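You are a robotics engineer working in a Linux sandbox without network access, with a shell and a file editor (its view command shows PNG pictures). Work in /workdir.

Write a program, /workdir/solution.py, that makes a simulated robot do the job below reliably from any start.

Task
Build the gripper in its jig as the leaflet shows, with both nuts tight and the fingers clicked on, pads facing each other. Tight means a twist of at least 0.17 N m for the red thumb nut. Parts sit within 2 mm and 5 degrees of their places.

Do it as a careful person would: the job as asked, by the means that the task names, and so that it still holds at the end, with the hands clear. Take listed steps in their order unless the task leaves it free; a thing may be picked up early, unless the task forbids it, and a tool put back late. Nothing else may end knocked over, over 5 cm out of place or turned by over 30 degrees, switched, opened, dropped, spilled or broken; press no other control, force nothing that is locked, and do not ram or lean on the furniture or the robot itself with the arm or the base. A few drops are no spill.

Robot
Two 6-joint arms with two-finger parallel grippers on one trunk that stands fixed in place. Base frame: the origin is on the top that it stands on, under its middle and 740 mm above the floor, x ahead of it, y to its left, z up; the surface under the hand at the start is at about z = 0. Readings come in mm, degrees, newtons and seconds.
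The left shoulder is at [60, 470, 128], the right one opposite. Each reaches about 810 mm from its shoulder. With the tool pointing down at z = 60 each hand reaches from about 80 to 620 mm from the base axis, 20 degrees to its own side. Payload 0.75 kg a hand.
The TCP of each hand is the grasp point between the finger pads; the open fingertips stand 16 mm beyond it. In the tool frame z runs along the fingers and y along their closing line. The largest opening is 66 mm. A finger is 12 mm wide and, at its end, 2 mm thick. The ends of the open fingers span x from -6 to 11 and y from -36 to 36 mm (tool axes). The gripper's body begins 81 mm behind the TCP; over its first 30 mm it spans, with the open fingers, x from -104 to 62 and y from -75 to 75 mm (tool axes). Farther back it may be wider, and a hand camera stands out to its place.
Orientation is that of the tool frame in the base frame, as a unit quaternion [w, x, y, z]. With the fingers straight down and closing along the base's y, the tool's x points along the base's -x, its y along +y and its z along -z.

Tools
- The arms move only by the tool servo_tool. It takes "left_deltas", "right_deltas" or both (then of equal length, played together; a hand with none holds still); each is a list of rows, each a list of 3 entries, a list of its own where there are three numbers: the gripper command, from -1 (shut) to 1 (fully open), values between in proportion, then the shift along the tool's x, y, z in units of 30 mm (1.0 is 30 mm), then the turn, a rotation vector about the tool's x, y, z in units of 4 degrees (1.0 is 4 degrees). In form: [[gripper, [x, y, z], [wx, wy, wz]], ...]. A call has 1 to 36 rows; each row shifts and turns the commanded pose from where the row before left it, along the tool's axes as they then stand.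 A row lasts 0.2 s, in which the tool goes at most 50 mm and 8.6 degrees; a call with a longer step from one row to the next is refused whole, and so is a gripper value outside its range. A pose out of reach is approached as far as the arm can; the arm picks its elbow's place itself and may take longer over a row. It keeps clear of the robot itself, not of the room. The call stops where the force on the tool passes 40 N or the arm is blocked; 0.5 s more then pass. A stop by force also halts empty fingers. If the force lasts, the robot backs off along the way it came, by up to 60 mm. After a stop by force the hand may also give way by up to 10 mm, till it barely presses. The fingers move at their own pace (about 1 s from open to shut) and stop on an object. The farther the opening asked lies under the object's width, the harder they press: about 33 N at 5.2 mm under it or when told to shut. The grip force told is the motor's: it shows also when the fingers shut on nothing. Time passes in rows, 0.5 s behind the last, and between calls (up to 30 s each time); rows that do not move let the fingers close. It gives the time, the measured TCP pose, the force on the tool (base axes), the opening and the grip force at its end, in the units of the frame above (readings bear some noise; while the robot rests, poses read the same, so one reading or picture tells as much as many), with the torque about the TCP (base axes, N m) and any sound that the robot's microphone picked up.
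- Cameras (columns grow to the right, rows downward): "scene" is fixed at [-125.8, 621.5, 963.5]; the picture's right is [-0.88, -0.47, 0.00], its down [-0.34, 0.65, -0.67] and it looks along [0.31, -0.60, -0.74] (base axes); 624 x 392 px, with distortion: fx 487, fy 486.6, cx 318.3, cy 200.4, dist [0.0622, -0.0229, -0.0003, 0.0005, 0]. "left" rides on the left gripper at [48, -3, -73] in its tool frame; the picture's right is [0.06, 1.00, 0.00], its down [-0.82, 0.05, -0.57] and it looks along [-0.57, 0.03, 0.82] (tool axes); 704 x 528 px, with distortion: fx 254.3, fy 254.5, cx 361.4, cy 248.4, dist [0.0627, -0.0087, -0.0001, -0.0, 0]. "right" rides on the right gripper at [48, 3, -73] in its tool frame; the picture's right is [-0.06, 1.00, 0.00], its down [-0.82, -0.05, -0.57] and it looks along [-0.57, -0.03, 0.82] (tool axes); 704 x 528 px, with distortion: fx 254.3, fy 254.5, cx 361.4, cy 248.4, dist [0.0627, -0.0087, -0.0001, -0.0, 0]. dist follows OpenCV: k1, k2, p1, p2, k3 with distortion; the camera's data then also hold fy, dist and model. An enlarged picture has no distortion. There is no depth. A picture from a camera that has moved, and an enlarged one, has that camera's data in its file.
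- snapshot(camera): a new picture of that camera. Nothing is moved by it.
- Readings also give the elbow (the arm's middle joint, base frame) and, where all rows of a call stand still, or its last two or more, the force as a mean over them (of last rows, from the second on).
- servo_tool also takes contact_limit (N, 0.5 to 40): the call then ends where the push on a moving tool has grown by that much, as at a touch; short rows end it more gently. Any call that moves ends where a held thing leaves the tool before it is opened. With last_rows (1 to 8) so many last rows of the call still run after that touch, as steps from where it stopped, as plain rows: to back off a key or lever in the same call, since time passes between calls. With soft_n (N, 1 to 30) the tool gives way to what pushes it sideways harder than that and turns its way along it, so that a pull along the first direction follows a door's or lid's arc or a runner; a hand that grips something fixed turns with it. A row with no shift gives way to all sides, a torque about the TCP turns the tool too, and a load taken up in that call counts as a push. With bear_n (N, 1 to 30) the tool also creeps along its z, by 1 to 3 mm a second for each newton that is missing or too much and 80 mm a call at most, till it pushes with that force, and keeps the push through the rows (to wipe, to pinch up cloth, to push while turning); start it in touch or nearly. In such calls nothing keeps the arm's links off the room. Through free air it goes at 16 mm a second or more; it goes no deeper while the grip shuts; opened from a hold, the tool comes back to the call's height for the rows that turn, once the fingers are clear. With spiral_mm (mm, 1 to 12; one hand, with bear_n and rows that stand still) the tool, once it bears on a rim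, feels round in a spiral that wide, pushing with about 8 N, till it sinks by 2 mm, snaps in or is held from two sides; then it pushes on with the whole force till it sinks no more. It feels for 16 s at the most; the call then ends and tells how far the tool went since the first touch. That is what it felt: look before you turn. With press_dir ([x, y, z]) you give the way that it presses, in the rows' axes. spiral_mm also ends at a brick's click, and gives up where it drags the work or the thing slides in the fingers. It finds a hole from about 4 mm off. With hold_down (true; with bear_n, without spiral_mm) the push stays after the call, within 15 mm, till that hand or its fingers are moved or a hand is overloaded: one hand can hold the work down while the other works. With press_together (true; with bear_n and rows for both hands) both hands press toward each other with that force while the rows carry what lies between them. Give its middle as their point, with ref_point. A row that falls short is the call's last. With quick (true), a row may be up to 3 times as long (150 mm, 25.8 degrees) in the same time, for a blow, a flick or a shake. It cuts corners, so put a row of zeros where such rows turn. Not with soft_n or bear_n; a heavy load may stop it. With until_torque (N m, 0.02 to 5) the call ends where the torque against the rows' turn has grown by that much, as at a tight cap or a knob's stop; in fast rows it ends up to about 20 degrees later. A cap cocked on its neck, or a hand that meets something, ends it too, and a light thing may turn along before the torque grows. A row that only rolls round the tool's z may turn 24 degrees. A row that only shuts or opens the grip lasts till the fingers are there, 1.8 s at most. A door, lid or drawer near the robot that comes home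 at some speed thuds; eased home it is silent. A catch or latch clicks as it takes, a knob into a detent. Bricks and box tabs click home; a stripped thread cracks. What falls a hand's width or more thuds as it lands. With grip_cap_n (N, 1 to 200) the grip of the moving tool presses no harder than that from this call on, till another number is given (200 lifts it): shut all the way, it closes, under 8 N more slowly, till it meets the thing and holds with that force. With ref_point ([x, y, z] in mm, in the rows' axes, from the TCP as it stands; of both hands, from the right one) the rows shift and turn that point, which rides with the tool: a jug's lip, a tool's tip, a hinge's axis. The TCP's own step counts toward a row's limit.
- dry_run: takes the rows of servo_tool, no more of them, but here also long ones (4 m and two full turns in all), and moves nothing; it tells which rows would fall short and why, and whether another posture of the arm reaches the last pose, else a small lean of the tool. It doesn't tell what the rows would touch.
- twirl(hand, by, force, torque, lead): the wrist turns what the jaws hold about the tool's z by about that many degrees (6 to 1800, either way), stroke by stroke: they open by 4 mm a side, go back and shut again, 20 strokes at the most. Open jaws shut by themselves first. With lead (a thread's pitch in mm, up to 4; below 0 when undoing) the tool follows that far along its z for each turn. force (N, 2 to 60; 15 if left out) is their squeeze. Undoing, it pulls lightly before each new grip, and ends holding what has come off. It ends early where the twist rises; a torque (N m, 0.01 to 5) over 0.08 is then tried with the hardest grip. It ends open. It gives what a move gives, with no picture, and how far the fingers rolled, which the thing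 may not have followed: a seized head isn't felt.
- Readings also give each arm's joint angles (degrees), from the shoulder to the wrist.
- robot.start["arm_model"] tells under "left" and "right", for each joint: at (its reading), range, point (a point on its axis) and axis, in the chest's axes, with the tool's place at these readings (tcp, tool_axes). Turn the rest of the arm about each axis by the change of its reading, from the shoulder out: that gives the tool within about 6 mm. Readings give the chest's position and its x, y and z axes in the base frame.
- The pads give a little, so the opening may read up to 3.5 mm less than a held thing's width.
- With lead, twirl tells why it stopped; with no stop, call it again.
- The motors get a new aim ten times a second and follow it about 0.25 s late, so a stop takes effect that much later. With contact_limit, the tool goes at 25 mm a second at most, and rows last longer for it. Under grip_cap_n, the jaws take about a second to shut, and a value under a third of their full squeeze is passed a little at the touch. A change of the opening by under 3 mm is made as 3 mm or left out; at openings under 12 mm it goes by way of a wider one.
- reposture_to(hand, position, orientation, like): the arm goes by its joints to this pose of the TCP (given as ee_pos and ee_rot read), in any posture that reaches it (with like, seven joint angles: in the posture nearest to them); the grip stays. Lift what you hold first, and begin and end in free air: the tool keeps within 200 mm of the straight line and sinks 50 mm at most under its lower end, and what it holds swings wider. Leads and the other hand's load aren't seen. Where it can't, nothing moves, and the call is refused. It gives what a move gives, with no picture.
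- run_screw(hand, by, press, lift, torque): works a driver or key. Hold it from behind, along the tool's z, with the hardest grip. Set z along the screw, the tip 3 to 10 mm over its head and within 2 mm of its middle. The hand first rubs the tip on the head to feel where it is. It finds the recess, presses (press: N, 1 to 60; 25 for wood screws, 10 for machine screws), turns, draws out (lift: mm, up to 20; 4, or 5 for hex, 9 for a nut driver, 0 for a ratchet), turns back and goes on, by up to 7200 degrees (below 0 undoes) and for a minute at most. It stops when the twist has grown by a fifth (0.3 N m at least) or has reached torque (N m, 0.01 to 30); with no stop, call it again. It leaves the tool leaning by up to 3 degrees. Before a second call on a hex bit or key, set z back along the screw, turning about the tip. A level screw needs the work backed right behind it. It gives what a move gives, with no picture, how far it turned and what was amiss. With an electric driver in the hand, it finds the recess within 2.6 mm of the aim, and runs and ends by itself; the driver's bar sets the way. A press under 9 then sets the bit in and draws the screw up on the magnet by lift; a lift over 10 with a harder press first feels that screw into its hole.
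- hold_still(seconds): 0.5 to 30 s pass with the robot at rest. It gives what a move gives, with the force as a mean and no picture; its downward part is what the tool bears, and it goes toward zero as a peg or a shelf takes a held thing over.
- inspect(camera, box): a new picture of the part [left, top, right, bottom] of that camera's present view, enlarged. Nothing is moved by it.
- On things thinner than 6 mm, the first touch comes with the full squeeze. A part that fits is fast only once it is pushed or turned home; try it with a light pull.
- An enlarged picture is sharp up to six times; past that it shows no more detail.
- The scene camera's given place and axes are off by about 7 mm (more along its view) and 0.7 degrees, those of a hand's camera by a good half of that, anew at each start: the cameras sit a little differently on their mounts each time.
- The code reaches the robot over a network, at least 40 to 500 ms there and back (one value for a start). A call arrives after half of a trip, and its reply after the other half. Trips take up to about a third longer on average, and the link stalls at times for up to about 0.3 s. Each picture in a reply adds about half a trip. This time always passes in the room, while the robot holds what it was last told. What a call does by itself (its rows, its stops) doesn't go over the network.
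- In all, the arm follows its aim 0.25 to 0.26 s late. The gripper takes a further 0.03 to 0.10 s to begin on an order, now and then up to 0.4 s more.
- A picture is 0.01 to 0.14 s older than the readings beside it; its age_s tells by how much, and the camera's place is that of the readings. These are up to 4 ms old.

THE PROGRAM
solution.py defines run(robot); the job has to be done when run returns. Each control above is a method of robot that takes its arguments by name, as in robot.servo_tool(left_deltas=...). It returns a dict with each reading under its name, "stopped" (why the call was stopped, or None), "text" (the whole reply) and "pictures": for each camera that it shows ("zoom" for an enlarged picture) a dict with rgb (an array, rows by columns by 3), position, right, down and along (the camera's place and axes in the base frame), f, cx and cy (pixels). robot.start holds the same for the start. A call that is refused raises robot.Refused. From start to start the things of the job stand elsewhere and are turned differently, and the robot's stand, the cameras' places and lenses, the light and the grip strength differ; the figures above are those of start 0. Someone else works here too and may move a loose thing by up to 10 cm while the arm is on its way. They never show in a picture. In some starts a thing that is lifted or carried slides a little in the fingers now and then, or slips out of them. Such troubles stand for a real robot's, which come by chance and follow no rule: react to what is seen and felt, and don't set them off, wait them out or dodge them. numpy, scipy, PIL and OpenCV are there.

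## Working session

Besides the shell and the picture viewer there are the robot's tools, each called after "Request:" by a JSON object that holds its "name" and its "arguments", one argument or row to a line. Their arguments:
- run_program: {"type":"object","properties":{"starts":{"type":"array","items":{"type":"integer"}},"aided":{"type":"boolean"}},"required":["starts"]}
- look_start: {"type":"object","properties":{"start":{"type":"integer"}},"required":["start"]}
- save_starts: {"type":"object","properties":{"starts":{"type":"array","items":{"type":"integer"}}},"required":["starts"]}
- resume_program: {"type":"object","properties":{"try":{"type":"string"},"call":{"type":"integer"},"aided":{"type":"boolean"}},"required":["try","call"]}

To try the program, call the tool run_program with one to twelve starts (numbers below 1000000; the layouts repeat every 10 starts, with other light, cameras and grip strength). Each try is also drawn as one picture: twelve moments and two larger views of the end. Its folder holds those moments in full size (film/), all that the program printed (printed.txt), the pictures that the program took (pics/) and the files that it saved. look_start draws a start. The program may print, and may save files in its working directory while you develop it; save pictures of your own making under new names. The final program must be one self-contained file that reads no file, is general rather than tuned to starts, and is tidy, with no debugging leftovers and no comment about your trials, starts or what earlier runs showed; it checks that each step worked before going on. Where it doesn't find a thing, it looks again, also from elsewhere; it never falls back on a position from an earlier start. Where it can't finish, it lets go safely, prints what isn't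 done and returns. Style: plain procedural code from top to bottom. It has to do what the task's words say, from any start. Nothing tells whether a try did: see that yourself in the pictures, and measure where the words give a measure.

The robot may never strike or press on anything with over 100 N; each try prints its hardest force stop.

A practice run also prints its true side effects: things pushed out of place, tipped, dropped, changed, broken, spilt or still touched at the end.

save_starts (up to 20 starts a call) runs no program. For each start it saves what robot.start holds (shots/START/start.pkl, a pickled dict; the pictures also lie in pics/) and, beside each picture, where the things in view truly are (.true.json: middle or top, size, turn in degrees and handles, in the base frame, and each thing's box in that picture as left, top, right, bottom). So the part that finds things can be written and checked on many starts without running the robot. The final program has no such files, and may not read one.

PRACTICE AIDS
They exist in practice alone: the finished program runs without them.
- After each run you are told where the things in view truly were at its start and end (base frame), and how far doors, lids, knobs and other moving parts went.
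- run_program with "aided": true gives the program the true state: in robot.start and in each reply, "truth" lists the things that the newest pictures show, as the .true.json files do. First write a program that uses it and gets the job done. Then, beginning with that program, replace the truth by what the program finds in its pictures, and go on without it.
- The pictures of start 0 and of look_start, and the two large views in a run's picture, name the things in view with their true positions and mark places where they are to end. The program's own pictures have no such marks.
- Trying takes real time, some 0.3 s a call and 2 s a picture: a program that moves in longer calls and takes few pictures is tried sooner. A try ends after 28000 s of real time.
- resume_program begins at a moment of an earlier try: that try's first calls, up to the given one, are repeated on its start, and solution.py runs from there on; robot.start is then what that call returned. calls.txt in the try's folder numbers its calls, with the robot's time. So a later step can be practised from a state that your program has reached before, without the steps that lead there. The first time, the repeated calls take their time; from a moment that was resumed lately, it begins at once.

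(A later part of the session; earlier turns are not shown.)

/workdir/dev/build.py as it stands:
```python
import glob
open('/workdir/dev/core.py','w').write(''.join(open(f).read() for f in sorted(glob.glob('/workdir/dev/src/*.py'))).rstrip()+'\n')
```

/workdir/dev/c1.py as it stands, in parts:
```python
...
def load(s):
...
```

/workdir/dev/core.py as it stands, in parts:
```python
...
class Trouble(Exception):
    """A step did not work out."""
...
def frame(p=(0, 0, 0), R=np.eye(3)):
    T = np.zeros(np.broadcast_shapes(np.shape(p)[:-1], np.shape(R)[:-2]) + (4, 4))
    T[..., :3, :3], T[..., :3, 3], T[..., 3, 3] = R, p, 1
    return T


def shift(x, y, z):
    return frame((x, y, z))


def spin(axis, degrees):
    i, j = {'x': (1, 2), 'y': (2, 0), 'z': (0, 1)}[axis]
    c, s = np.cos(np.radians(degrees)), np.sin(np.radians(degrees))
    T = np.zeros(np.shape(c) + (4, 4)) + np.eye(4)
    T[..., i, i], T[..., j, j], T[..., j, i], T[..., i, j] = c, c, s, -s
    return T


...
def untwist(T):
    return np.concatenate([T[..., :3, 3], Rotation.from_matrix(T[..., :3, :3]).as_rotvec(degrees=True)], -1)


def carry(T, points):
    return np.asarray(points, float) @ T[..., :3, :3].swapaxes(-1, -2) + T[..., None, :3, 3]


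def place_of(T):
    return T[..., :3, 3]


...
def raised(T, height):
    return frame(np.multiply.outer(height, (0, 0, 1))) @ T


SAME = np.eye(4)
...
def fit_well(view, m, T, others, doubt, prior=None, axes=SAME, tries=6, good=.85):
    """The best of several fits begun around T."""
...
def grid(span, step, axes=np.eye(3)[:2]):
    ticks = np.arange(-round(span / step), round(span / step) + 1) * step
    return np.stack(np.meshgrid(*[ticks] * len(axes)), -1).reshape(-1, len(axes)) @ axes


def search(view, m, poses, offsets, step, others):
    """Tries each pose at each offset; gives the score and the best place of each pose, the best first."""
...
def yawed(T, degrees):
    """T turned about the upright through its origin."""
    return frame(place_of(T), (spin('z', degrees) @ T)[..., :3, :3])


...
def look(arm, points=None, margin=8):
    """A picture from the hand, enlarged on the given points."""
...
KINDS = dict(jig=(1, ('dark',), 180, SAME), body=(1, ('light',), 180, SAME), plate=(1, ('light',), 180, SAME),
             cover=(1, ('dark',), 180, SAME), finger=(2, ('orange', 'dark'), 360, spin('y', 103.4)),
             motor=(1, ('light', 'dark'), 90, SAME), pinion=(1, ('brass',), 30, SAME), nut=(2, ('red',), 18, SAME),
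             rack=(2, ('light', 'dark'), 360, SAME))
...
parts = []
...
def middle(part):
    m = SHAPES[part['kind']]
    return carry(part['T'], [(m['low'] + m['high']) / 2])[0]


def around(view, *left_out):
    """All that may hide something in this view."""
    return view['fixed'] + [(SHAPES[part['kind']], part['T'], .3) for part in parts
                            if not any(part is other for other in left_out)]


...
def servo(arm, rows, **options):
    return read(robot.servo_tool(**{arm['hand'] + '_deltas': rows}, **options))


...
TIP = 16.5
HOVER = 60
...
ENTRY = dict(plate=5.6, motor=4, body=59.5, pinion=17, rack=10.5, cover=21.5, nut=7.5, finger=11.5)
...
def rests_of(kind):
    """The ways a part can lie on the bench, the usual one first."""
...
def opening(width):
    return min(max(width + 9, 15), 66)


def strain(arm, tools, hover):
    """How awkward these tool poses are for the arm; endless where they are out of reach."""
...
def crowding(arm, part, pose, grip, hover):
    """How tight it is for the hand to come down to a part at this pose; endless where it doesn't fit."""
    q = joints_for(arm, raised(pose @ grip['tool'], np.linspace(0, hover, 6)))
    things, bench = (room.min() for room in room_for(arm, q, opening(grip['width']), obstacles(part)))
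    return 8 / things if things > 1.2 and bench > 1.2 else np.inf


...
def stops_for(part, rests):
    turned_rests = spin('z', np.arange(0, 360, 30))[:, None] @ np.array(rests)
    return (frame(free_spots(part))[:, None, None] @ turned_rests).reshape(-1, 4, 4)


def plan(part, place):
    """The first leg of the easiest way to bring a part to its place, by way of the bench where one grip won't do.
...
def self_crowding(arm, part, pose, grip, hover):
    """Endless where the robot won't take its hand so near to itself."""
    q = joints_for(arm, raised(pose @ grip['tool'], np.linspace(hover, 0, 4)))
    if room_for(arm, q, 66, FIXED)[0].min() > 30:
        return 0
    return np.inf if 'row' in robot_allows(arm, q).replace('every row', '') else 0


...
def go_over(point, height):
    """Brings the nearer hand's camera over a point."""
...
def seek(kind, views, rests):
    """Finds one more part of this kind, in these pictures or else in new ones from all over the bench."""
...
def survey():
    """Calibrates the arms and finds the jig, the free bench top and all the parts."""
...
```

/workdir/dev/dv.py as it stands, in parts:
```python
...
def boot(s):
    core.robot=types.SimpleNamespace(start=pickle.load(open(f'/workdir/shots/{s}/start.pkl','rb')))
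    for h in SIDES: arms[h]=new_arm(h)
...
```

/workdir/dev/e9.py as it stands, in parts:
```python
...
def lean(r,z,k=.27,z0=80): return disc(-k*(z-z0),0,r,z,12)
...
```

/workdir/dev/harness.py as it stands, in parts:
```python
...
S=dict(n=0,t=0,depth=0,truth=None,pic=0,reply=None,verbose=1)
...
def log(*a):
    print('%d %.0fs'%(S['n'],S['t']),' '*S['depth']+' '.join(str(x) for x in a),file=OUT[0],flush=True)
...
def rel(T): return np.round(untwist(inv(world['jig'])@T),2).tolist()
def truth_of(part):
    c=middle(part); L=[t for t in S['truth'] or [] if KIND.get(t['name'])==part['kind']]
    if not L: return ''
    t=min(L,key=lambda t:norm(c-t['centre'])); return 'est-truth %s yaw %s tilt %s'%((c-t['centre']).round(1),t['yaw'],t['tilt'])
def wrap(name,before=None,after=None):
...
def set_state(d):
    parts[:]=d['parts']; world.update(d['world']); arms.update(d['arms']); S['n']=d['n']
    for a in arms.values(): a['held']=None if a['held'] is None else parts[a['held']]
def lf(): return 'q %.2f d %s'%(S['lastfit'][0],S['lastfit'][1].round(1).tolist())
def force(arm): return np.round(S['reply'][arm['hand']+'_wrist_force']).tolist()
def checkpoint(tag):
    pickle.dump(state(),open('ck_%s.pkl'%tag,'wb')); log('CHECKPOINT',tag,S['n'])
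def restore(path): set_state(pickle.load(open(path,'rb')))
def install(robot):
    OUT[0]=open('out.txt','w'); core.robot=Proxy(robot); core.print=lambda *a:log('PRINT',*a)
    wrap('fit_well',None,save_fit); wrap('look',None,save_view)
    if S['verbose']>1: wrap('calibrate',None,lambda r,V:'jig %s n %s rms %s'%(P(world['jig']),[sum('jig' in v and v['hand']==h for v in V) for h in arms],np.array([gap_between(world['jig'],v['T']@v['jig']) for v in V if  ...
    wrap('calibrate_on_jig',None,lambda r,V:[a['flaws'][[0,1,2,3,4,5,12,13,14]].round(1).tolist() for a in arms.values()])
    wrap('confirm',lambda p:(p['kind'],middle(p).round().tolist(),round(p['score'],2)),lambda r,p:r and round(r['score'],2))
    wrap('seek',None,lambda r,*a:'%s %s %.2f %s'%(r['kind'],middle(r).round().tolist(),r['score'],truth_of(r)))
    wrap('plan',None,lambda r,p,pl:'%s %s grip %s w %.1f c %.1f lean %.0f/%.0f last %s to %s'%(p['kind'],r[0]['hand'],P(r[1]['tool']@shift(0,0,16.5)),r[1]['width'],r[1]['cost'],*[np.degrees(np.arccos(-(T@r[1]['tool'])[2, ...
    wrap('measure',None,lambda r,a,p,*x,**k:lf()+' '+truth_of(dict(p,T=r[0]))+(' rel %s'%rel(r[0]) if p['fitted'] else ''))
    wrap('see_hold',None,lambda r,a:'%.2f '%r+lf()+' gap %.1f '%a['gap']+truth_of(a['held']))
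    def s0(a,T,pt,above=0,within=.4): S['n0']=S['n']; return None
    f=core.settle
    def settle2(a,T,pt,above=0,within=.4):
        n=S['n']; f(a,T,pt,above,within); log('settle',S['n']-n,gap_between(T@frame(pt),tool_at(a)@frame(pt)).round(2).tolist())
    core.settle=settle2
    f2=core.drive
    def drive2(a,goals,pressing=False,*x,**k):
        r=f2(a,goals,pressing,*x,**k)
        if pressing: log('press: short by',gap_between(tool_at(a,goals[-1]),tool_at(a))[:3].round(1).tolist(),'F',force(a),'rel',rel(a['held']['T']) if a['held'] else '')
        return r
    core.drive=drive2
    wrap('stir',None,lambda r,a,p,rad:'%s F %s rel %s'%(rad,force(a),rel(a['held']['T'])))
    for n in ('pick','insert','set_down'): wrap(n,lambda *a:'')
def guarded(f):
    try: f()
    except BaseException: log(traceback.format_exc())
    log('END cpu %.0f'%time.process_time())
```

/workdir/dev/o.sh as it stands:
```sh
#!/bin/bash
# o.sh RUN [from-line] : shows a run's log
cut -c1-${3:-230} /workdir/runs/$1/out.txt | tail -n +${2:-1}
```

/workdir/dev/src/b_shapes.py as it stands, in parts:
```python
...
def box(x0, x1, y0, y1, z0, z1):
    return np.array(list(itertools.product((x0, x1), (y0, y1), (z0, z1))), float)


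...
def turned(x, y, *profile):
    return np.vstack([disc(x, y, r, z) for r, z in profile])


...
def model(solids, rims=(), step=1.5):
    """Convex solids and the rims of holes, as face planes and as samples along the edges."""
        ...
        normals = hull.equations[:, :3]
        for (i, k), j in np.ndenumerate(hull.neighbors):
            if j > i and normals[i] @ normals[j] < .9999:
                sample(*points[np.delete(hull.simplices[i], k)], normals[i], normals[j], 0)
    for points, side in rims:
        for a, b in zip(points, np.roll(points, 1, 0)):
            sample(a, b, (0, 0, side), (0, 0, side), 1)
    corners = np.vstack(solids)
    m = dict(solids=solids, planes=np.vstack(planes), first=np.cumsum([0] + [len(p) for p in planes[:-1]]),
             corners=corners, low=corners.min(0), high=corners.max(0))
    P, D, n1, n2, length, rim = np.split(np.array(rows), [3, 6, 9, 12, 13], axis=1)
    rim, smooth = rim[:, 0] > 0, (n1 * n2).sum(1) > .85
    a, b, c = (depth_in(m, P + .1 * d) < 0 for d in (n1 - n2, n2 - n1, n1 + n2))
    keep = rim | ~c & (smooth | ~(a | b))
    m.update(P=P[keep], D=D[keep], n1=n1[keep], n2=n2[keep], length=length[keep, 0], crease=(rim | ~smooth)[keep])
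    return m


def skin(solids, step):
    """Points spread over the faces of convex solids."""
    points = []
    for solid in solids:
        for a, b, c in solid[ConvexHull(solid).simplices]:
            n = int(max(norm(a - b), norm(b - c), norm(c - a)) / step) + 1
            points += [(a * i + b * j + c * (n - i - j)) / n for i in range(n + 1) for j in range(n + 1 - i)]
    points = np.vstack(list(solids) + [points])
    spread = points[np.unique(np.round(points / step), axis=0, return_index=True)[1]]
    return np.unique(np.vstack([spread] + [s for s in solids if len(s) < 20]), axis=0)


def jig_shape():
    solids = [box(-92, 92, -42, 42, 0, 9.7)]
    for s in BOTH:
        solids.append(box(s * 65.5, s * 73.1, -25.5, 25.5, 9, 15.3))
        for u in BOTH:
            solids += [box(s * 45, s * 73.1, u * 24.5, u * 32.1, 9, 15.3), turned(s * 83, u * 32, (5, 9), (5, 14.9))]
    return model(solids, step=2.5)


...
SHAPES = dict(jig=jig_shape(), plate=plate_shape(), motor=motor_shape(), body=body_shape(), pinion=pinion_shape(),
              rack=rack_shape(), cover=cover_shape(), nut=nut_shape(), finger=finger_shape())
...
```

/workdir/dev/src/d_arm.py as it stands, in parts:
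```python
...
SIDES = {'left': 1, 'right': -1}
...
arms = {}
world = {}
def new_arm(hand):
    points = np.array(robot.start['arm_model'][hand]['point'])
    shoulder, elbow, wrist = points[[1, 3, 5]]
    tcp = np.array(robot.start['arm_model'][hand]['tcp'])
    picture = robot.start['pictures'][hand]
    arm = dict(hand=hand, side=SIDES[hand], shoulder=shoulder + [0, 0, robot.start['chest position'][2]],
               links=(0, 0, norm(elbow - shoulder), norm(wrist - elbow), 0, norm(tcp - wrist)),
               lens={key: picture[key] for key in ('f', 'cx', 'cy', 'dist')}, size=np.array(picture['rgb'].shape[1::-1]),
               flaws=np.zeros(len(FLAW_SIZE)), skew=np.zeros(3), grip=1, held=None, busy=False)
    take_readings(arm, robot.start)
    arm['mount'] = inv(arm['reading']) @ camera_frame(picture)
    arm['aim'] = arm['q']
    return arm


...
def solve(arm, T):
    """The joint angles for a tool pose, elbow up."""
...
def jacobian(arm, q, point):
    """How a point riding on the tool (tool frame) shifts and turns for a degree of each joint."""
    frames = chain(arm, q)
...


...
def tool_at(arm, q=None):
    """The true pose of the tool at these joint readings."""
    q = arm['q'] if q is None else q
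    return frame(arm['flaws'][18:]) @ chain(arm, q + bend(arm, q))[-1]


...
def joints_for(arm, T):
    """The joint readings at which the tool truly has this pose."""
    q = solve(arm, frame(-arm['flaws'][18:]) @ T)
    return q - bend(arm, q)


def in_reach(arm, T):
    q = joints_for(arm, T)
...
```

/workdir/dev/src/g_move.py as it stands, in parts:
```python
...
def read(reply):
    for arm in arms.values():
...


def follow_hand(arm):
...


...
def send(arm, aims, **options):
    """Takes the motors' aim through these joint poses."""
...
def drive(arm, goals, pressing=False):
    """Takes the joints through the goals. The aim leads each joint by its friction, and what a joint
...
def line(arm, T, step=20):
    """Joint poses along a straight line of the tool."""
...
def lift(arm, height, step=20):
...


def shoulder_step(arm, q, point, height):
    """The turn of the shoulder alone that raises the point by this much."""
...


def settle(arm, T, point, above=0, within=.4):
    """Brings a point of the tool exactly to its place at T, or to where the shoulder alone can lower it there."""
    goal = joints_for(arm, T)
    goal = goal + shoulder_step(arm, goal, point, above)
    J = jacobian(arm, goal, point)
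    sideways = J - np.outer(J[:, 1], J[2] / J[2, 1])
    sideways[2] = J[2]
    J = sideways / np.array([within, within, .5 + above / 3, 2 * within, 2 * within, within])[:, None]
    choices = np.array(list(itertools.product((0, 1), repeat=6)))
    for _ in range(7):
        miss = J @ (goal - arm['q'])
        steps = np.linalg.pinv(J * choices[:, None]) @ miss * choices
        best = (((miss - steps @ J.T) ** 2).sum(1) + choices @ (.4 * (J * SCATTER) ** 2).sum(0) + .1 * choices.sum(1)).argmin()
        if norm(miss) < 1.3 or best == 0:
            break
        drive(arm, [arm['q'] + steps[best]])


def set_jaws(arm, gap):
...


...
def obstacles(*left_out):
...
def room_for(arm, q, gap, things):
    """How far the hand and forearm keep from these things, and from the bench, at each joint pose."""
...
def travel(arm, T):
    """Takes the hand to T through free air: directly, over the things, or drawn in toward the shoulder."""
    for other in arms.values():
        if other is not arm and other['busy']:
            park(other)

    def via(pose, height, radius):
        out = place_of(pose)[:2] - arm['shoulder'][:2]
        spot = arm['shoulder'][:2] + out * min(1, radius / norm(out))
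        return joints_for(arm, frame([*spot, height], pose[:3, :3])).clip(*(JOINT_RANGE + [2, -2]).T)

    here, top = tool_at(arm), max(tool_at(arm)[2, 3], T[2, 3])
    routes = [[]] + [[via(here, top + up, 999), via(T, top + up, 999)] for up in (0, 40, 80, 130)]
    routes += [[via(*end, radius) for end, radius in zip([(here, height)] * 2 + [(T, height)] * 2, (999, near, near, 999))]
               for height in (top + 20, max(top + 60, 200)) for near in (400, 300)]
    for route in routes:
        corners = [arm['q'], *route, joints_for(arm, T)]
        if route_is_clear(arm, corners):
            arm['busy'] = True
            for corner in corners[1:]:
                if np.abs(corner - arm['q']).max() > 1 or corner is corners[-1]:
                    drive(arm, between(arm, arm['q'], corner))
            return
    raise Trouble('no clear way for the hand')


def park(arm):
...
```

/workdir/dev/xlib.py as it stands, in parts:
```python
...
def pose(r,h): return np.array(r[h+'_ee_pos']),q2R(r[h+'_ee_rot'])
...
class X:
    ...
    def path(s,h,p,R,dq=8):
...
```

View /workdir/v/a.png

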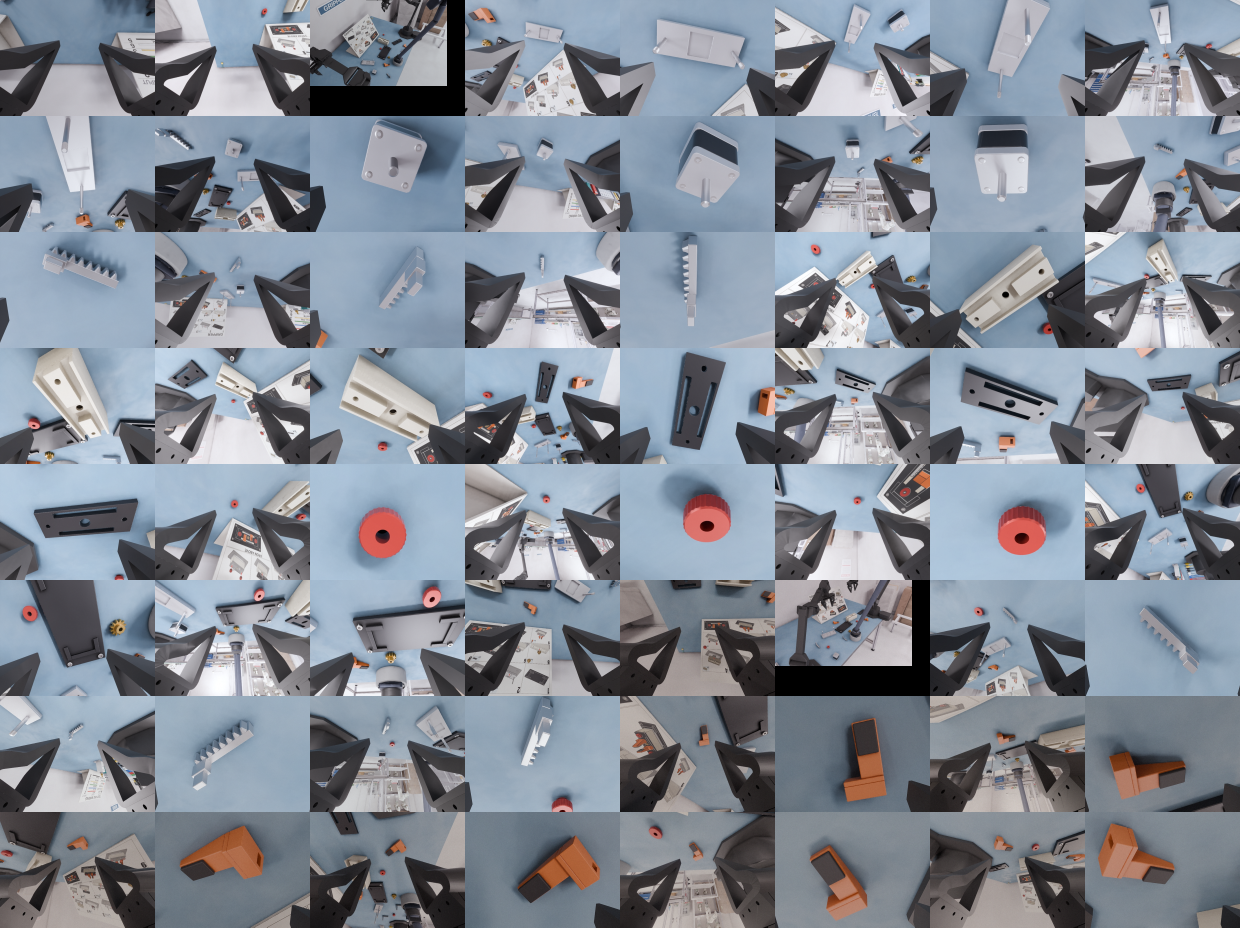

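```bash
cd /workdir; ls runs/005_start0/pics runs/007_start0/pics/*.png | tr '\n' ' '; python dev/tile.py v/a.png 2 0.9 runs/004_start1/pics/0[01][169]_left.png runs/003_start0/pics/004_zoom.png
```

```text
runs/007_start0/pics/000_left.png runs/007_start0/pics/000_right.png runs/007_start0/pics/000_scene.png runs/007_start0/pics/004_right.png runs/007_start0/pics/005_zoom.png runs/007_start0/pics/009_right.png runs/007_start0/pics/010_zoom.png runs/007_start0/pics/013_right.png runs/007_start0/pics/014_zoom.png runs/007_start0/pics/018_right.png runs/007_start0/pics/019_zoom.png runs/007_start0/pics/022_right.png runs/007_start0/pics/023_zoom.png runs/007_start0/pics/027_right.png runs/007_start0/pics/028_zoom.png runs/007_start0/pics/030_zoom.png runs/007_start0/pics/031_zoom.png runs/007_start0/pics/033_zoom.png runs/007_start0/pics/037_zoom.png runs/007_start0/pics/041_zoom.png runs/007_start0/pics/044_zoom.png runs/007_start0/pics/048_zoom.png runs/007_start0/pics/050_zoom.png runs/007_start0/pics/053_zoom.png runs/007_start0/pics/055_zoom.png runs/007_start0/pics/057_zoom.png runs/007_start0/pics/060_zoom.png runs/007_start0/pics/062_zoom.png runs/007_start0/pics/063_zoom.png  runs/005_start0/pics: 000_left.json 000_left.png 000_right.json 000_right.png 000_scene.json 000_scene.png 
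```

View /workdir/v/a.png

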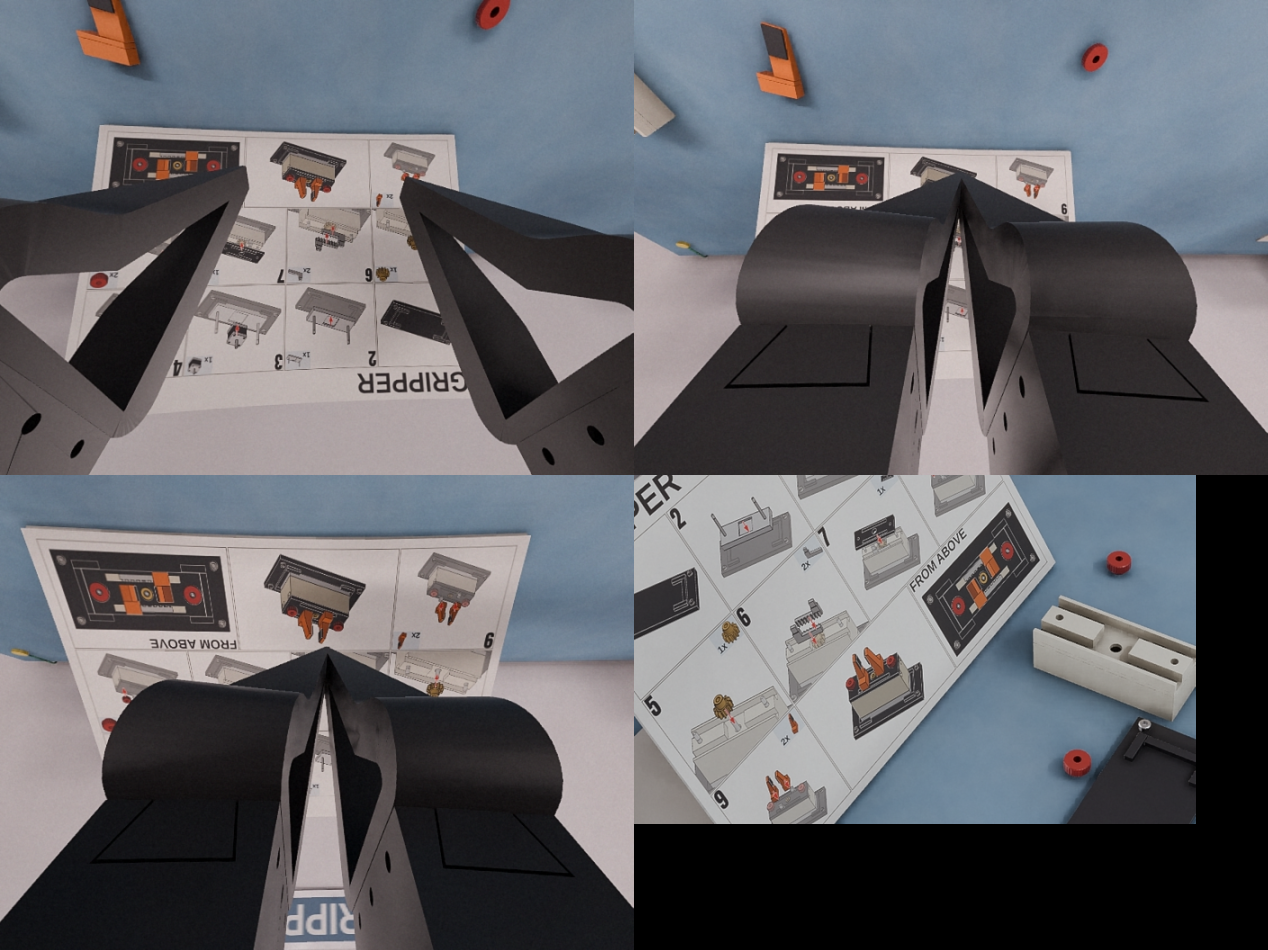

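```bash
cd /workdir; python - <<'E'
import re
def sub(f,a,b,n=1):
    s=open(f).read(); assert s.count(a)>=1,(f,a); open(f,'w').write(s.replace(a,b) if n==0 else s.replace(a,b,n))
B='dev/src/b_shapes.py'
sub(B,"box(-92, 92, -42, 42, 0, 9.7)","box(-92, 92, -42, 42, 0, 9)")
sub(B,"-25.5, 25.5, 9, 15.3","-25.5, 25.5, 8, 14.6")
sub(B,"u * 32.1, 9, 15.3), turned(s * 83, u * 32, (5, 9), (5, 14.9))","u * 32.1, 8, 14.6), turned(s * 83, u * 32, (5, 8), (5, 14.2))")
sub(B,"m = dict(solids=solids, planes=","m = dict(solids=solids, rims=rims, planes=")
sub(B,"def skin(solids, step):",'''def joined(members):
    """One model made of several, each at its own pose."""
    return model([carry(T, solid) for m, T in members for solid in m['solids']],
                 [(carry(T, points), side) for m, T in members for points, side in m['rims']], 2)


def skin(solids, step):''')
D='dev/src/d_arm.py'
sub(D,"skew=np.zeros(3), grip=1,","skew=np.zeros(3), fix=SAME, grip=1,")
sub(D,"return frame(arm['flaws'][18:]) @ chain","return arm['fix'] @ frame(arm['flaws'][18:]) @ chain")
sub(D,"q = solve(arm, frame(-arm['flaws'][18:]) @ T)","q = solve(arm, frame(-arm['flaws'][18:]) @ inv(arm['fix']) @ T)")
G='dev/src/g_move.py'
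sub(G,"[within, within, .5 + above / 3,","[within, within, 1.4 * within + above / 2,")
sub(G,"""            park(other)

    def via""","""            park(other)
    arm['fix'] = SAME
    follow_hand(arm)

    def via""")
E
cat > dev/src/j_handle.py <<'E'


# ---------------------------------------------------------------- picking and placing

def forget(part):
    parts[:] = [other for other in parts if other is not part]
    for arm in arms.values():
        if arm['held'] is part:
            arm['held'] = None
    world['last seen'] = middle(part) * [1, 1, 0]


def measure(arm, part, doubt, span=0):
    """Looks closely at a part that is not held; gives its pose and how well that fits."""
    m, T = SHAPES[part['kind']], part['T']
    view = look(arm, carry(T, m['corners']), 6 + span)
    others = around(view, part)
    starts = search(view, m, yawed(T, np.arange(-6, 7, 3)), grid(span, 1), 1, others) if span else []
    return fit_well(view, m, starts[0][1] if starts else T, others, doubt, prior=T)[:2]


def anchor(arm):
    """Corrects the arm's pose, so that the assembly shows in its picture where it is known to be."""
    members = [part for part in parts if part['fitted']]
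    m = joined([(SHAPES[part['kind']], inv(world['jig']) @ part['T']) for part in members])
    arm['fix'] = SAME
    view = look(arm, carry(world['jig'], m['corners']))
    T, quality, _ = fit_well(view, m, world['jig'], around(view, *members), (1.2, 1.2, 1, .3, .3, .5), tries=3, good=.75)
    if quality > .55:
        arm['fix'] = world['jig'] @ inv(T)
        follow_hand(arm)


def see_hold(arm):
    """Measures how the part sits in the hand; gives how far it had shifted."""
    part = arm['held']
    m = SHAPES[part['kind']]
    view = look(arm, carry(part['T'], m['corners']), 5)
    before, others = part['T'], around(view, part)
    fits = [fit_well(view, m, before, others, (1.5, .6, 1.5, 1, 3, 1), axes=view['tool'], good=.8)]
    if fits[0][1] < .65:
        pivot = view['tool'] @ shift(0, 0, 10)
        swung = pivot @ spin('y', np.arange(-30, 31, 5)) @ inv(pivot) @ before
        starts = search(view, m, swung, grid(12, 1, view['tool'][:3, [0, 2]].T), 1, others)[:3]
        fits += [fit_well(view, m, T, others, (3, .6, 3, 1.5, 6, 1.5), axes=view['tool'], tries=2) for _, T in starts]
    T, quality, _ = max(fits, key=lambda result: result[1])
    if quality < .5:
        raise Trouble(f'the {part["kind"]} is not seen in the hand')
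    arm['hold'], part['T'] = inv(view['tool']) @ T, T
    return norm(carry(T, m['corners']) - carry(before, m['corners']), axis=1).max()


def still_gripping(arm):
    return arm['width'] - 4.5 < arm['gap'] < arm['width'] + 2.5


def take_hold(arm, part, grip):
    """Comes down on a part and shuts the jaws on it."""
    travel(arm, raised(part['T'] @ grip['tool'], HOVER))
    set_jaws(arm, 66)
    T, quality = measure(arm, part, (8, 8, 1.5, .7, .7, 8), 10)
    if quality < .6:
        forget(part)
        raise Trouble(f'the {part["kind"]} is not where it was')
    part['T'] = T
    if not (in_reach(arm, T @ grip['tool']) and crowding(arm, part, T, grip, HOVER) < np.inf):
        raise Trouble(f'the {part["kind"]} needs another grip')
    set_jaws(arm, opening(grip['width']) + 4)
    drive(arm, line(arm, raised(T @ grip['tool'], HOVER - 10)))
    set_jaws(arm, opening(grip['width']))
    drive(arm, line(arm, raised(T @ grip['tool'], 12), 12))
    T, quality = measure(arm, part, (2, 2, 1, .5, .5, 2))
    if quality < .5:
        raise Trouble(f'the {part["kind"]} has shifted')
    part['T'] = T
    settle(arm, T @ grip['tool'], (0, 0, TIP - 5), within=.6)
    set_jaws(arm, 0)
    arm.update(held=part, width=grip['width'], hold=inv(tool_at(arm)) @ T)
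    arm['hold'][1, 3] = inv(grip['tool'])[1, 3]
    if not still_gripping(arm):
        let_go(arm)
        raise Trouble(f'the jaws missed the {part["kind"]}')


def pick(arm, part, grip):
    take_hold(arm, part, grip)
    lift(arm, 8, 4)
    lift(arm, HOVER - 8)
    see_hold(arm)


def let_go(arm):
    arm['held'] = None
    set_jaws(arm, opening(arm['width']))
    lift(arm, HOVER, 12)


def foot_of(kind, pose):
    """The point of the part that lies lowest under its middle at this pose."""
    corners = carry(pose, SHAPES[kind]['corners'])
    return carry(inv(pose), [[*(corners.min(0) + corners.max(0))[:2] / 2, corners[:, 2].min()]])[0]


def held_foot(arm, pose):
    return carry(arm['hold'], [foot_of(arm['held']['kind'], pose)])[0]


def off_from(arm, pose):
    """Where the foot of the held part is, from where it would be at this pose."""
    foot = [foot_of(arm['held']['kind'], pose)]
    return (carry(arm['held']['T'], foot) - carry(pose, foot))[0]


def line_up(arm, pose, above, within):
    """Holds the part just over this pose, measuring it in the hand till it stays put."""
    for _ in range(4):
        settle(arm, pose @ inv(arm['hold']), held_foot(arm, pose), above, within)
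        if see_hold(arm) < 2 * within:
            return


def lower(arm, pose, below):
    """Lowers the held part by the shoulder alone, to this pose and a little beyond."""
    steps = np.linspace(0, off_from(arm, pose)[2] + below, 4)[1:]
    drive(arm, [arm['q'] + shoulder_step(arm, arm['q'], held_foot(arm, pose), -step) for step in steps], True)


def relax(arm):
    send(arm, [arm['q']])


def set_down(arm, pose):
    """Sets the held part on the bench."""
    part = arm['held']
    travel(arm, raised(pose @ inv(arm['hold']), HOVER - 15))
    see_hold(arm)
    drive(arm, line(arm, raised(pose @ inv(arm['hold']), 8), 12))
    line_up(arm, pose, 4, 1)
    lower(arm, pose, 2.5)
    relax(arm)
    let_go(arm)
    part['T'] = pose


def stir(arm, pose, radius):
    """Rubs the pressed part round once about this pose, so that it can drop in."""
    off = -off_from(arm, pose)[:2]
    turn = np.arctan2(off[1], off[0]) + np.arange(9) * np.pi / 4
    moves = np.c_[off + radius * np.c_[np.cos(turn), np.sin(turn)], np.zeros((9, 3)), .15 * radius * np.sin(2 * turn)]
    steps = np.linalg.solve(jacobian(arm, arm['q'], held_foot(arm, pose)), moves.T).T
    send(arm, np.vstack([arm['aim'] + steps, arm['aim']]))


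def press_down(arm, place):
    """Lowers the part step by step, stirring it wherever it catches; tells whether it got down."""
    radii = [2, 2.5, 3, 4]
    while radii:
        goal = max(off_from(arm, place)[2] - 10, -4)
        drive(arm, line(arm, raised(place @ inv(arm['hold']), goal), 4), True)
        height = off_from(arm, place)[2]
        if height < min(ENTRY[arm['held']['kind']] / 2.5, 3):
            return True
        if height > goal + 3.5:
            drive(arm, line(arm, raised(place @ inv(arm['hold']), height - 4), 9), True)
            stir(arm, place, radii.pop(0))
            see_hold(arm)
    return False


def bring_over(arm, place):
    """Carries the held part to just over the entry of its place."""
    travel(arm, raised(place @ inv(arm['hold']), ENTRY[arm['held']['kind']] + 20))
    see_hold(arm)
    anchor(arm)


def touch_down(arm, place):
    entry = ENTRY[arm['held']['kind']]
    drive(arm, line(arm, raised(place @ inv(arm['hold']), entry + 5), 8))
    line_up(arm, raised(place, entry), 4, .4)
    lower(arm, raised(place, entry), 3)


def insert(arm, place):
    """Lowers the held part into its place."""
    bring_over(arm, place)
    for _ in range(3):
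        touch_down(arm, place)
        seated = press_down(arm, place)
        relax(arm)
        if seated:
            return
    raise Trouble(f'the {arm["held"]["kind"]} does not go in')


def misfit(part, place):
    """How far a part is from its place: sideways, in height and in its lean."""
    off = inv(place) @ part['T']
    return norm(off[:2, 3]), abs(off[2, 3]), np.degrees(np.arccos(min(off[2, 2], 1)))


def check_seat(arm, part, place):
    """Looks at a part that has been let go; it counts as fitted if it sits in its place."""
    set_jaws(arm, 66)
    anchor(arm)
    part['T'], quality = measure(arm, part, (1.5, 1.5, 1.5, 1.5, 1.5, 2))
    if quality < .55:
        forget(part)
        raise Trouble(f'the {part["kind"]} is not seen in its place')
    if np.any(np.greater(misfit(part, place), (1.8, 2, 3))):
        raise Trouble(f'the {part["kind"]} does not sit right')
    part.update(fitted=True, T=part['T'] if part['kind'] in ('pinion', 'rack') else place)
E
cat > dev/src/k_run.py <<'E'


# ---------------------------------------------------------------- the job

PLACES = dict(plate=(0, 0, 10), motor=(0, 0, 19), body=(0, 0, 22.5), pinion=(0, 0, 56.7), rack=(0, 15, 56.7),
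              cover=(0, 0, 67), nut=(53, 0, 74.5), finger=(20, 0, 77.2))
STEPS = [('plate', 0), ('motor', 0), ('body', 0), ('pinion', 0), ('rack', 0), ('rack', 1), ('cover', 0), ('nut', 0), ('nut', 1),
         ('finger', 0), ('finger', 1)]


def place_for(kind, end):
    """Where a part belongs; end tells which of a pair it is."""
    return world['jig'] @ spin('z', 180 * end) @ shift(*PLACES[kind])


def loose_part(kind, place):
    """The loose part of this kind that lies nearest to the place; one that is missing is looked for first."""
    if sum(part['kind'] == kind for part in parts) < KINDS[kind][0]:
        arm = go_over(world['last seen'], 170)
        set_jaws(arm, 66)
        seek(kind, [look(arm)], rests_of(kind))
    loose = [part for part in parts if part['kind'] == kind and not part['fitted']]
    return min(loose, key=lambda part: norm(middle(part) - place_of(place)))


def recover(arm):
    """Frees the hand after a step that went wrong."""
    read(robot.hold_still(seconds=1))
    part = arm['held']
    if part and not still_gripping(arm):
        forget(part)
    relax(arm)
    if arm['held'] or room_for(arm, arm['q'], arm['gap'], obstacles())[0] < 20:
        lift(arm, HOVER, 12)
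    if arm['held']:
        set_down(arm, spot_for(arm))


def spot_for(arm):
    """The easiest pose on the bench for the part as it is held."""
    part = arm['held']
    grip = dict(tool=inv(arm['hold']), width=arm['width'])
    stops = stops_for(part, rests_of(part['kind']))
    cost = strain(arm, stops @ grip['tool'], HOVER) + norm(place_of(stops) - middle(part), axis=1) / 100
    cost += 3 * (stops[:, 2, 2] < .99)
    for i in np.argsort(cost)[:np.isfinite(cost).sum()]:
        if crowding(arm, part, stops[i], grip, HOVER) + self_crowding(arm, part, stops[i], grip, HOVER) < np.inf:
            return stops[i]
    raise Trouble(f'no room to set the {part["kind"]} down')


def fit_part(kind, end):
    place = place_for(kind, end)
    for _ in range(10):
        part = loose_part(kind, place)
        arm, grip, part['T'], target, last = plan(part, place)
        try:
            pick(arm, part, grip)
            if not last:
                set_down(arm, target)
                continue
            insert(arm, target)
            let_go(arm)
            return check_seat(arm, part, target)
        except Trouble as trouble:
            print('Trying again:', trouble)
            grip[arm['hand']] = grip.get(arm['hand'], 0) + 1
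            recover(arm)
    raise Trouble(f'the {kind} could not be fitted')


def run(given_robot):
    global robot
    robot = given_robot
    for hand in SIDES:
        arms[hand] = new_arm(hand)
    survey()
    for kind, end in STEPS:
        fit_part(kind, end)
E
python dev/build.py
python - <<'E'
s=open('/workdir/dev/harness.py').read()
s=s.replace("    for n in ('pick','insert','set_down'): wrap(n,lambda *a:'')","""    for n in ('pick','insert','set_down','recover'): wrap(n,lambda *a:'')
    wrap('anchor',None,lambda r,a:'q %.2f fix %s'%(S['lastfit'][0],untwist(inv(world['jig']@shift(0,0,60))@a['fix']@world['jig']@shift(0,0,60)).round(1).tolist()))
    wrap('misfit',None,lambda r,p,pl:'%s %s off %s %s'%(p['kind'],np.round(r,1).tolist(),untwist(inv(pl)@p['T']).round(1).tolist(),truth_of(p)))""")
s=s.replace("    for a in arms.values(): a['held']=None","    for a in arms.values(): a.setdefault('fix',SAME); a['held']=None")
open('/workdir/dev/harness.py','w').write(s)
E
cat > solution.py <<'E'
import sys; sys.path.insert(0,'/workdir/dev')
from harness import *
def main():
    restore('/workdir/runs/019_start0/ck_4.pkl')
    for i,(kind,end) in list(enumerate(STEPS))[5:7]:
        core.fit_part(kind,end); checkpoint(str(i))
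def run(robot):
    install(robot); guarded(main)
E
cat > dev/t9.py <<'E'
from harness import *
import dv
dv.boot(0)
set_state(pickle.load(open('/workdir/runs/019_start0/ck_4.pkl','rb')))
members=[p for p in parts if p['fitted']]
t=time.time(); m=joined([(SHAPES[p['kind']],inv(world['jig'])@p['T']) for p in members]); print(time.time()-t,len(m['P']))
for p in members: print(p['kind'],rel(p['T']))
E
cd dev; OPENBLAS_NUM_THREADS=1 python t9.py
```

```text
0.6827337741851807 3472
jig [0.0, 0.0, 0.0, 0.0, 0.0, 0.0]
body [0.29, -0.16, 23.44, 0.37, 0.41, 179.87]
plate [-0.35, -0.07, 11.18, -0.29, 0.49, 179.98]
motor [-0.6, -0.53, 19.04, -0.41, 0.77, 179.96]
pinion [0.28, -0.31, 58.37, 0.02, 0.1, -0.11]
rack [-0.97, 15.29, 57.51, -0.18, -0.64, -0.01]
```

```bash
cd /workdir; cat > dev/ed.py <<'E'
def sub(f,a,b,n=1):
    f='/workdir/dev/src/'+f if '/' not in f else f
    import glob; f=glob.glob(f+'*')[0]
    s=open(f).read(); assert s.count(a)>=1,(f,a); open(f,'w').write(s.replace(a,b) if n==0 else s.replace(a,b,n))
E
cd dev; python - <<'E'
from ed import sub
sub('j',"""    part.update(fitted=True, T=part['T'] if part['kind'] in ('pinion', 'rack') else place)
""","""    slide = (inv(place) @ part['T'])[0, 3]
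    part.update(fitted=True, T=place)
    if part['kind'] in SLIDING:
        note_slide(slide)


def note_slide(step):
    \"\"\"The racks, geared together, stand farther out by this much than was thought.\"\"\"
    world['slide'] += step
    for part in parts:
        if part['fitted'] and part['kind'] in SLIDING:
            part['T'] = part['T'] @ shift(step, 0, 0)
""")
sub('j',"def forget(part):","SLIDING = ('rack', 'finger')\n\n\ndef forget(part):")
sub('k',"@ shift(*PLACES[kind])","@ shift(*PLACES[kind]) @ shift(world['slide'] * (kind in SLIDING), 0, 0)")
sub('i',"world.update({'heights'","world.update({'slide': 0, 'heights'")
E
python build.py; cd ..; cat > solution.py <<'E'
import sys; sys.path.insert(0,'/workdir/dev')
from harness import *
def main():
    restore('/workdir/runs/019_start0/ck_4.pkl'); world['slide']=0
    for p in parts:
        if p['fitted'] and p['kind']!='jig': p['T']=place_for(p['kind'],0)
    parts[0]['T']=world['jig']
    note_slide(-1)
    for i,(kind,end) in list(enumerate(STEPS))[5:7]:
        core.fit_part(kind,end); checkpoint(str(i))
def run(robot):
    install(robot); guarded(main)
E
```

```text
(no output)
```

Request:
{"name": "resume_program", "arguments": {
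  "try": "019_start0",
  "call": 350,
  "aided": true
}}

```text
start 0: the program ran to its end; ended at 680 s after 91 calls; force stops 0; side effects: none; picture: runs/020_start0/film.png
truly, at the start (base frame, mm): mounting plate middle [264.0, 153.0, 36.0], turned 24.0 degrees; gripper motor middle [152.0, 218.0, 28.0], turned 4.0 degrees; gripper body middle [258.0, -181.0, 22.0], turned 180.0 degrees; brass pinion middle [104.0, -9.0, 10.0], turned -82.0 degrees; slotted cover middle [113.0, -267.0, 4.0], turned -120.0 degrees; toothed rack middle [20.0, 181.0, 16.0], turned -27.0 degrees; toothed rack middle [6.0, -165.0, 16.0], turned 57.0 degrees; red thumb nut middle [313.0, -299.0, 7.0], turned -98.0 degrees; gripper finger middle [-8.0, -246.0, 6.0], turned 170.0 degrees; red thumb nut middle [238.0, -75.0, 7.0], turned -178.0 degrees; gripper finger middle [85.0, 80.0, 6.0], turned -131.0 degrees; gripper leaflet middle [468.0, -69.0, 133.0], turned -92.0 degrees
truly, at the end (base frame, mm): mounting plate middle [175.0, -50.0, 46.0], turned 90.0 degrees; gripper motor middle [175.0, -50.0, 47.0], turned 90.0 degrees; gripper body middle [175.0, -50.0, 45.0], turned -90.0 degrees; brass pinion middle [175.0, -50.0, 67.0], turned 36.0 degrees; slotted cover middle [175.0, -50.0, 72.0], turned -90.0 degrees; toothed rack middle [190.0, -50.0, 73.0], turned 90.0 degrees; toothed rack middle [159.0, -51.0, 73.0], turned -90.0 degrees; gripper finger middle [-8.0, -246.0, 6.0], turned 170.0 degrees; red thumb nut middle [238.0, -75.0, 7.0], turned -178.0 degrees; gripper finger middle [85.0, 80.0, 6.0], turned -131.0 degrees; gripper leaflet middle [468.0, -69.0, 133.0], turned -92.0 degrees; yellow plug middle [166.0, 555.0, 7.0], turned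 -90.0 degrees
```

```bash
cd /workdir; dev/o.sh 020_start0 1 190
```

```text
350 0s plan -> rack left grip [20.0, 1.6, 15.0, 0.0, 180.0, 0.0] w 6.9 c 1.9 lean 0/0 last True to [190.9, -49.1, 56.7, -0.0, -0.0, -90.5] 
350 0s pick 
356 555s  measure -> q 0.84 d [0.5, -0.1, 0.1, 0.1, 0.0, 0.2] est-truth [3.9 2.  0.4] yaw -27.0 tilt 0 
361 562s  measure -> q 0.89 d [-0.3, 0.2, 0.2, 0.0, -0.1, -0.0] est-truth [3.6 2.2 0.6] yaw -27.0 tilt 0 
363 565s  settle 2 [0.22, 0.29, -0.24, -0.03, -0.64, 0.09]
367 570s  see_hold -> 0.77 q 0.87 d [-0.3, -0.3, -0.2, -0.2, 1.3, 0.5] gap 5.9 est-truth [ 2.9  2.  -0.2] yaw -27.0 tilt 1 
367 570s insert 
373 580s  see_hold -> 0.89 q 0.87 d [0.0, 0.2, 0.5, 0.8, 0.3, -0.4] gap 5.9 est-truth [ 0.4 -0.7  1.2] yaw 89.0 tilt 2 
374 580s  anchor -> q 0.68 fix [0.4, -0.4, -1.4, -0.1, 0.1, 0.1] 
379 590s  settle 4 [-0.15, 0.02, 3.45, -0.85, -0.02, -0.16]
380 590s  see_hold -> 0.45 q 0.89 d [-0.0, 0.1, 0.4, 0.1, 0.2, 0.0] gap 5.9 est-truth [ 0.8  0.4 -0.1] yaw 90.0 tilt 1 
381 592s  press: short by [-0.4, 0.7, 4.8] F [-5.0, 21.0, -5.0] rel [2.22, -14.13, 68.9, 0.33, -0.71, 179.87]
382 593s  press: short by [-0.5, -0.5, 9.1] F [2.0, -6.0, 10.0] rel [0.19, -14.45, 67.79, 0.96, -0.33, 179.86]
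383 594s  press: short by [-0.2, 0.1, 5.3] F [-5.0, 20.0, -5.0] rel [0.89, -14.75, 68.94, 0.71, -0.33, 179.87]
384 597s  stir -> 2 F [1.0, -4.0, 2.0] rel [-1.51, -14.17, 68.55, -0.72, -0.18, -179.8] 
385 597s  see_hold -> 0.40 q 0.88 d [-0.1, 0.1, 0.2, 0.3, 0.2, 0.0] gap 5.9 est-truth [ 0.3 -0.   0.8] yaw 90.0 tilt 1 
386 599s  press: short by [-0.5, -1.3, 9.1] F [6.0, -22.0, 6.0] rel [-0.77, -14.58, 67.61, -1.28, -0.35, -179.81]
387 600s  press: short by [0.5, -0.4, 7.0] F [-6.0, 21.0, -4.0] rel [0.28, -15.6, 70.36, 1.02, 0.1, 179.87]
388 603s  stir -> 2.5 F [-5.0, 21.0, -5.0] rel [-0.14, -16.98, 69.37, 0.51, 0.35, 179.88] 
389 603s  see_hold -> 0.19 q 0.89 d [0.0, 0.0, -0.1, 0.0, 0.2, -0.1] gap 5.9 est-truth [0.7 0.2 0.4] yaw 90.0 tilt 1 
390 605s  press: short by [-0.6, -1.0, 8.3] F [5.0, -22.0, 6.0] rel [-0.28, -14.58, 67.5, 0.71, 0.27, 179.81]
391 606s  press: short by [-0.3, -1.0, 3.9] F [2.0, -2.0, 5.0] rel [-0.42, -14.65, 67.11, -1.09, 0.11, -179.87]
392 608s  stir -> 3 F [-6.0, 21.0, -4.0] rel [2.87, -14.84, 64.64, 0.18, 0.62, -179.39] 
393 608s  see_hold -> 1.67 q 0.86 d [-0.1, 0.5, 0.6, 2.2, 0.4, -0.0] gap 5.9 est-truth [0.8 0.6 0.5] yaw 90.0 tilt 3 
394 610s  press: short by [-0.2, 0.4, 2.1] F [4.0, -17.0, 1.0] rel [1.3, -14.9, 57.52, 0.21, 0.1, 179.87]
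399 618s anchor -> q 0.65 fix [-0.1, -0.7, -0.2, 0.4, -0.2, -0.0] 
400 618s measure -> q 0.85 d [0.3, -0.5, 0.7, -0.0, 0.3, -0.2] est-truth [1.4 0.  1. ] yaw 90.0 tilt 0 
400 618s misfit -> rack [0.5, 1.3, 0.3] off [0.3, 0.3, 1.3, -0.1, -0.2, -0.3] est-truth [1.4 0.  1. ] yaw 90.0 tilt 0 
400 618s CHECKPOINT 5 400
400 618s plan -> cover right grip [0.0, 0.0, 3.2, 0.0, 180.0, 0.0] w 48.0 c 2.0 lean 0/0 last True to [175.9, -50.0, 67.0, 0.0, 0.0, 89.5] cpu 3
400 618s pick 
406 632s  measure -> q 0.86 d [0.9, -0.1, 0.2, 0.6, -0.6, -0.1] est-truth [-1.3  0.9 -0.3] yaw -120.0 tilt 0 
411 638s  measure -> q 0.88 d [0.5, 0.6, 0.4, -0.2, 0.2, 0.0] est-truth [-0.8  1.6  0.1] yaw -120.0 tilt 0 
417 647s  settle 6 [-0.49, -0.64, -0.2, -0.32, -0.14, 0.2]
421 652s  see_hold -> 0.76 q 0.92 d [-0.0, -0.5, 0.4, 0.0, 0.2, 0.0] gap 47.4 est-truth [-1.2  0.5  0.5] yaw -120.0 tilt 1 
421 652s insert 
426 659s  see_hold -> 0.18 q 0.91 d [0.0, -0.0, -0.1, 0.0, -0.1, -0.0] gap 47.4 est-truth [0.8 0.1 0.6] yaw -90.0 tilt 1 
427 659s  anchor -> q 0.82 fix [0.6, -0.4, -1.4, -0.2, 0.1, -0.1] 
430 665s  settle 2 [0.25, 0.65, 4.33, 0.24, -0.11, 0.08]
431 665s  see_hold -> 0.12 q 0.86 d [0.0, 0.0, -0.0, -0.0, -0.1, -0.0] gap 47.4 est-truth [ 1.2  0.8 -1.4] yaw -90.0 tilt 0 
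432 667s  press: short by [-0.1, -0.2, 0.8] F [-0.0, -3.0, 0.0] rel [-0.06, -0.0, 86.34, 0.03, 0.65, 0.04]
433 668s  press: short by [0.3, 0.8, 1.6] F [-0.0, 4.0, 2.0] rel [0.83, -0.35, 77.94, -0.01, -0.16, -0.02]
434 670s  press: short by [0.1, 0.7, 2.2] F [2.0, 4.0, 3.0] rel [0.78, -0.21, 70.13, -0.19, -0.31, -0.07]
435 672s  press: short by [0.2, 0.6, 3.7] F [-0.0, 3.0, 8.0] rel [0.78, -0.24, 66.65, -0.13, -0.55, -0.1]
440 677s anchor -> q 0.70 fix [-0.4, -0.3, 0.4, 0.1, -0.4, 0.1] 
441 677s measure -> q 0.82 d [0.2, -1.2, 1.5, 0.5, 0.3, 0.3] est-truth [ 1.3 -0.5 -0. ] yaw -90.0 tilt 0 
441 677s misfit -> cover [0.6, 1.2, 0.9] off [-0.5, -0.4, 1.2, 0.2, -0.9, 0.2] est-truth [ 1.3 -0.5 -0. ] yaw -90.0 tilt 0 
441 677s CHECKPOINT 6 441
441 677s END cpu 22
```

```bash
cd /workdir; cat >> dev/harness.py <<'E'
def rewind(run,n,ck):
    """state at picture n of a run, big arrays from a checkpoint"""
    restore(ck); set_state(pickle.load(open('/workdir/runs/%s/views/%04d.pkl'%(run,n),'rb'))['state'])
E
cat > solution.py <<'E'
import sys; sys.path.insert(0,'/workdir/dev')
from harness import *
def main():
    rewind('020_start0',374,'/workdir/runs/020_start0/ck_5.pkl')
    arm=arms['left']; place=place_for('rack',1); core.see_hold(arm); core.anchor(arm)
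    for off,sp,bn in [((0,0),3,8),((0,1.2),3,8),((0,-1.2),3,8),((1,1),2,5),((-1,-1),2,5),((0,1.5),4,12)]:
        log('TRIAL',off,sp,bn)
        core.touch_down(arm,place@shift(*off,0))
        d=(inv(tool_at(arm))[:3,:3]@[0,0,-1]).tolist()
        r=servo(arm,[[-1,[0,0,0],[0,0,0]]]*3,bear_n=bn,spiral_mm=sp,press_dir=d)
        log('after',rel(arm['held']['T']),force(arm),'aim-q',(arm['aim']-arm['q']).round(2))
        q=arm['q']; servo(arm,[[-1,[0,0,0],[0,0,0]]]*3); log('still',(arm['q']-q).round(2),force(arm))
        core.see_hold(arm)
        arm['aim']=arm['q']
        a=arm['aim']; core.lift(arm,18,6); log('aim change',(arm['aim']-arm['q']).round(2), rel(arm['held']['T']))
def run(robot):
    install(robot); guarded(main)
E
```

```text
(no output)
```

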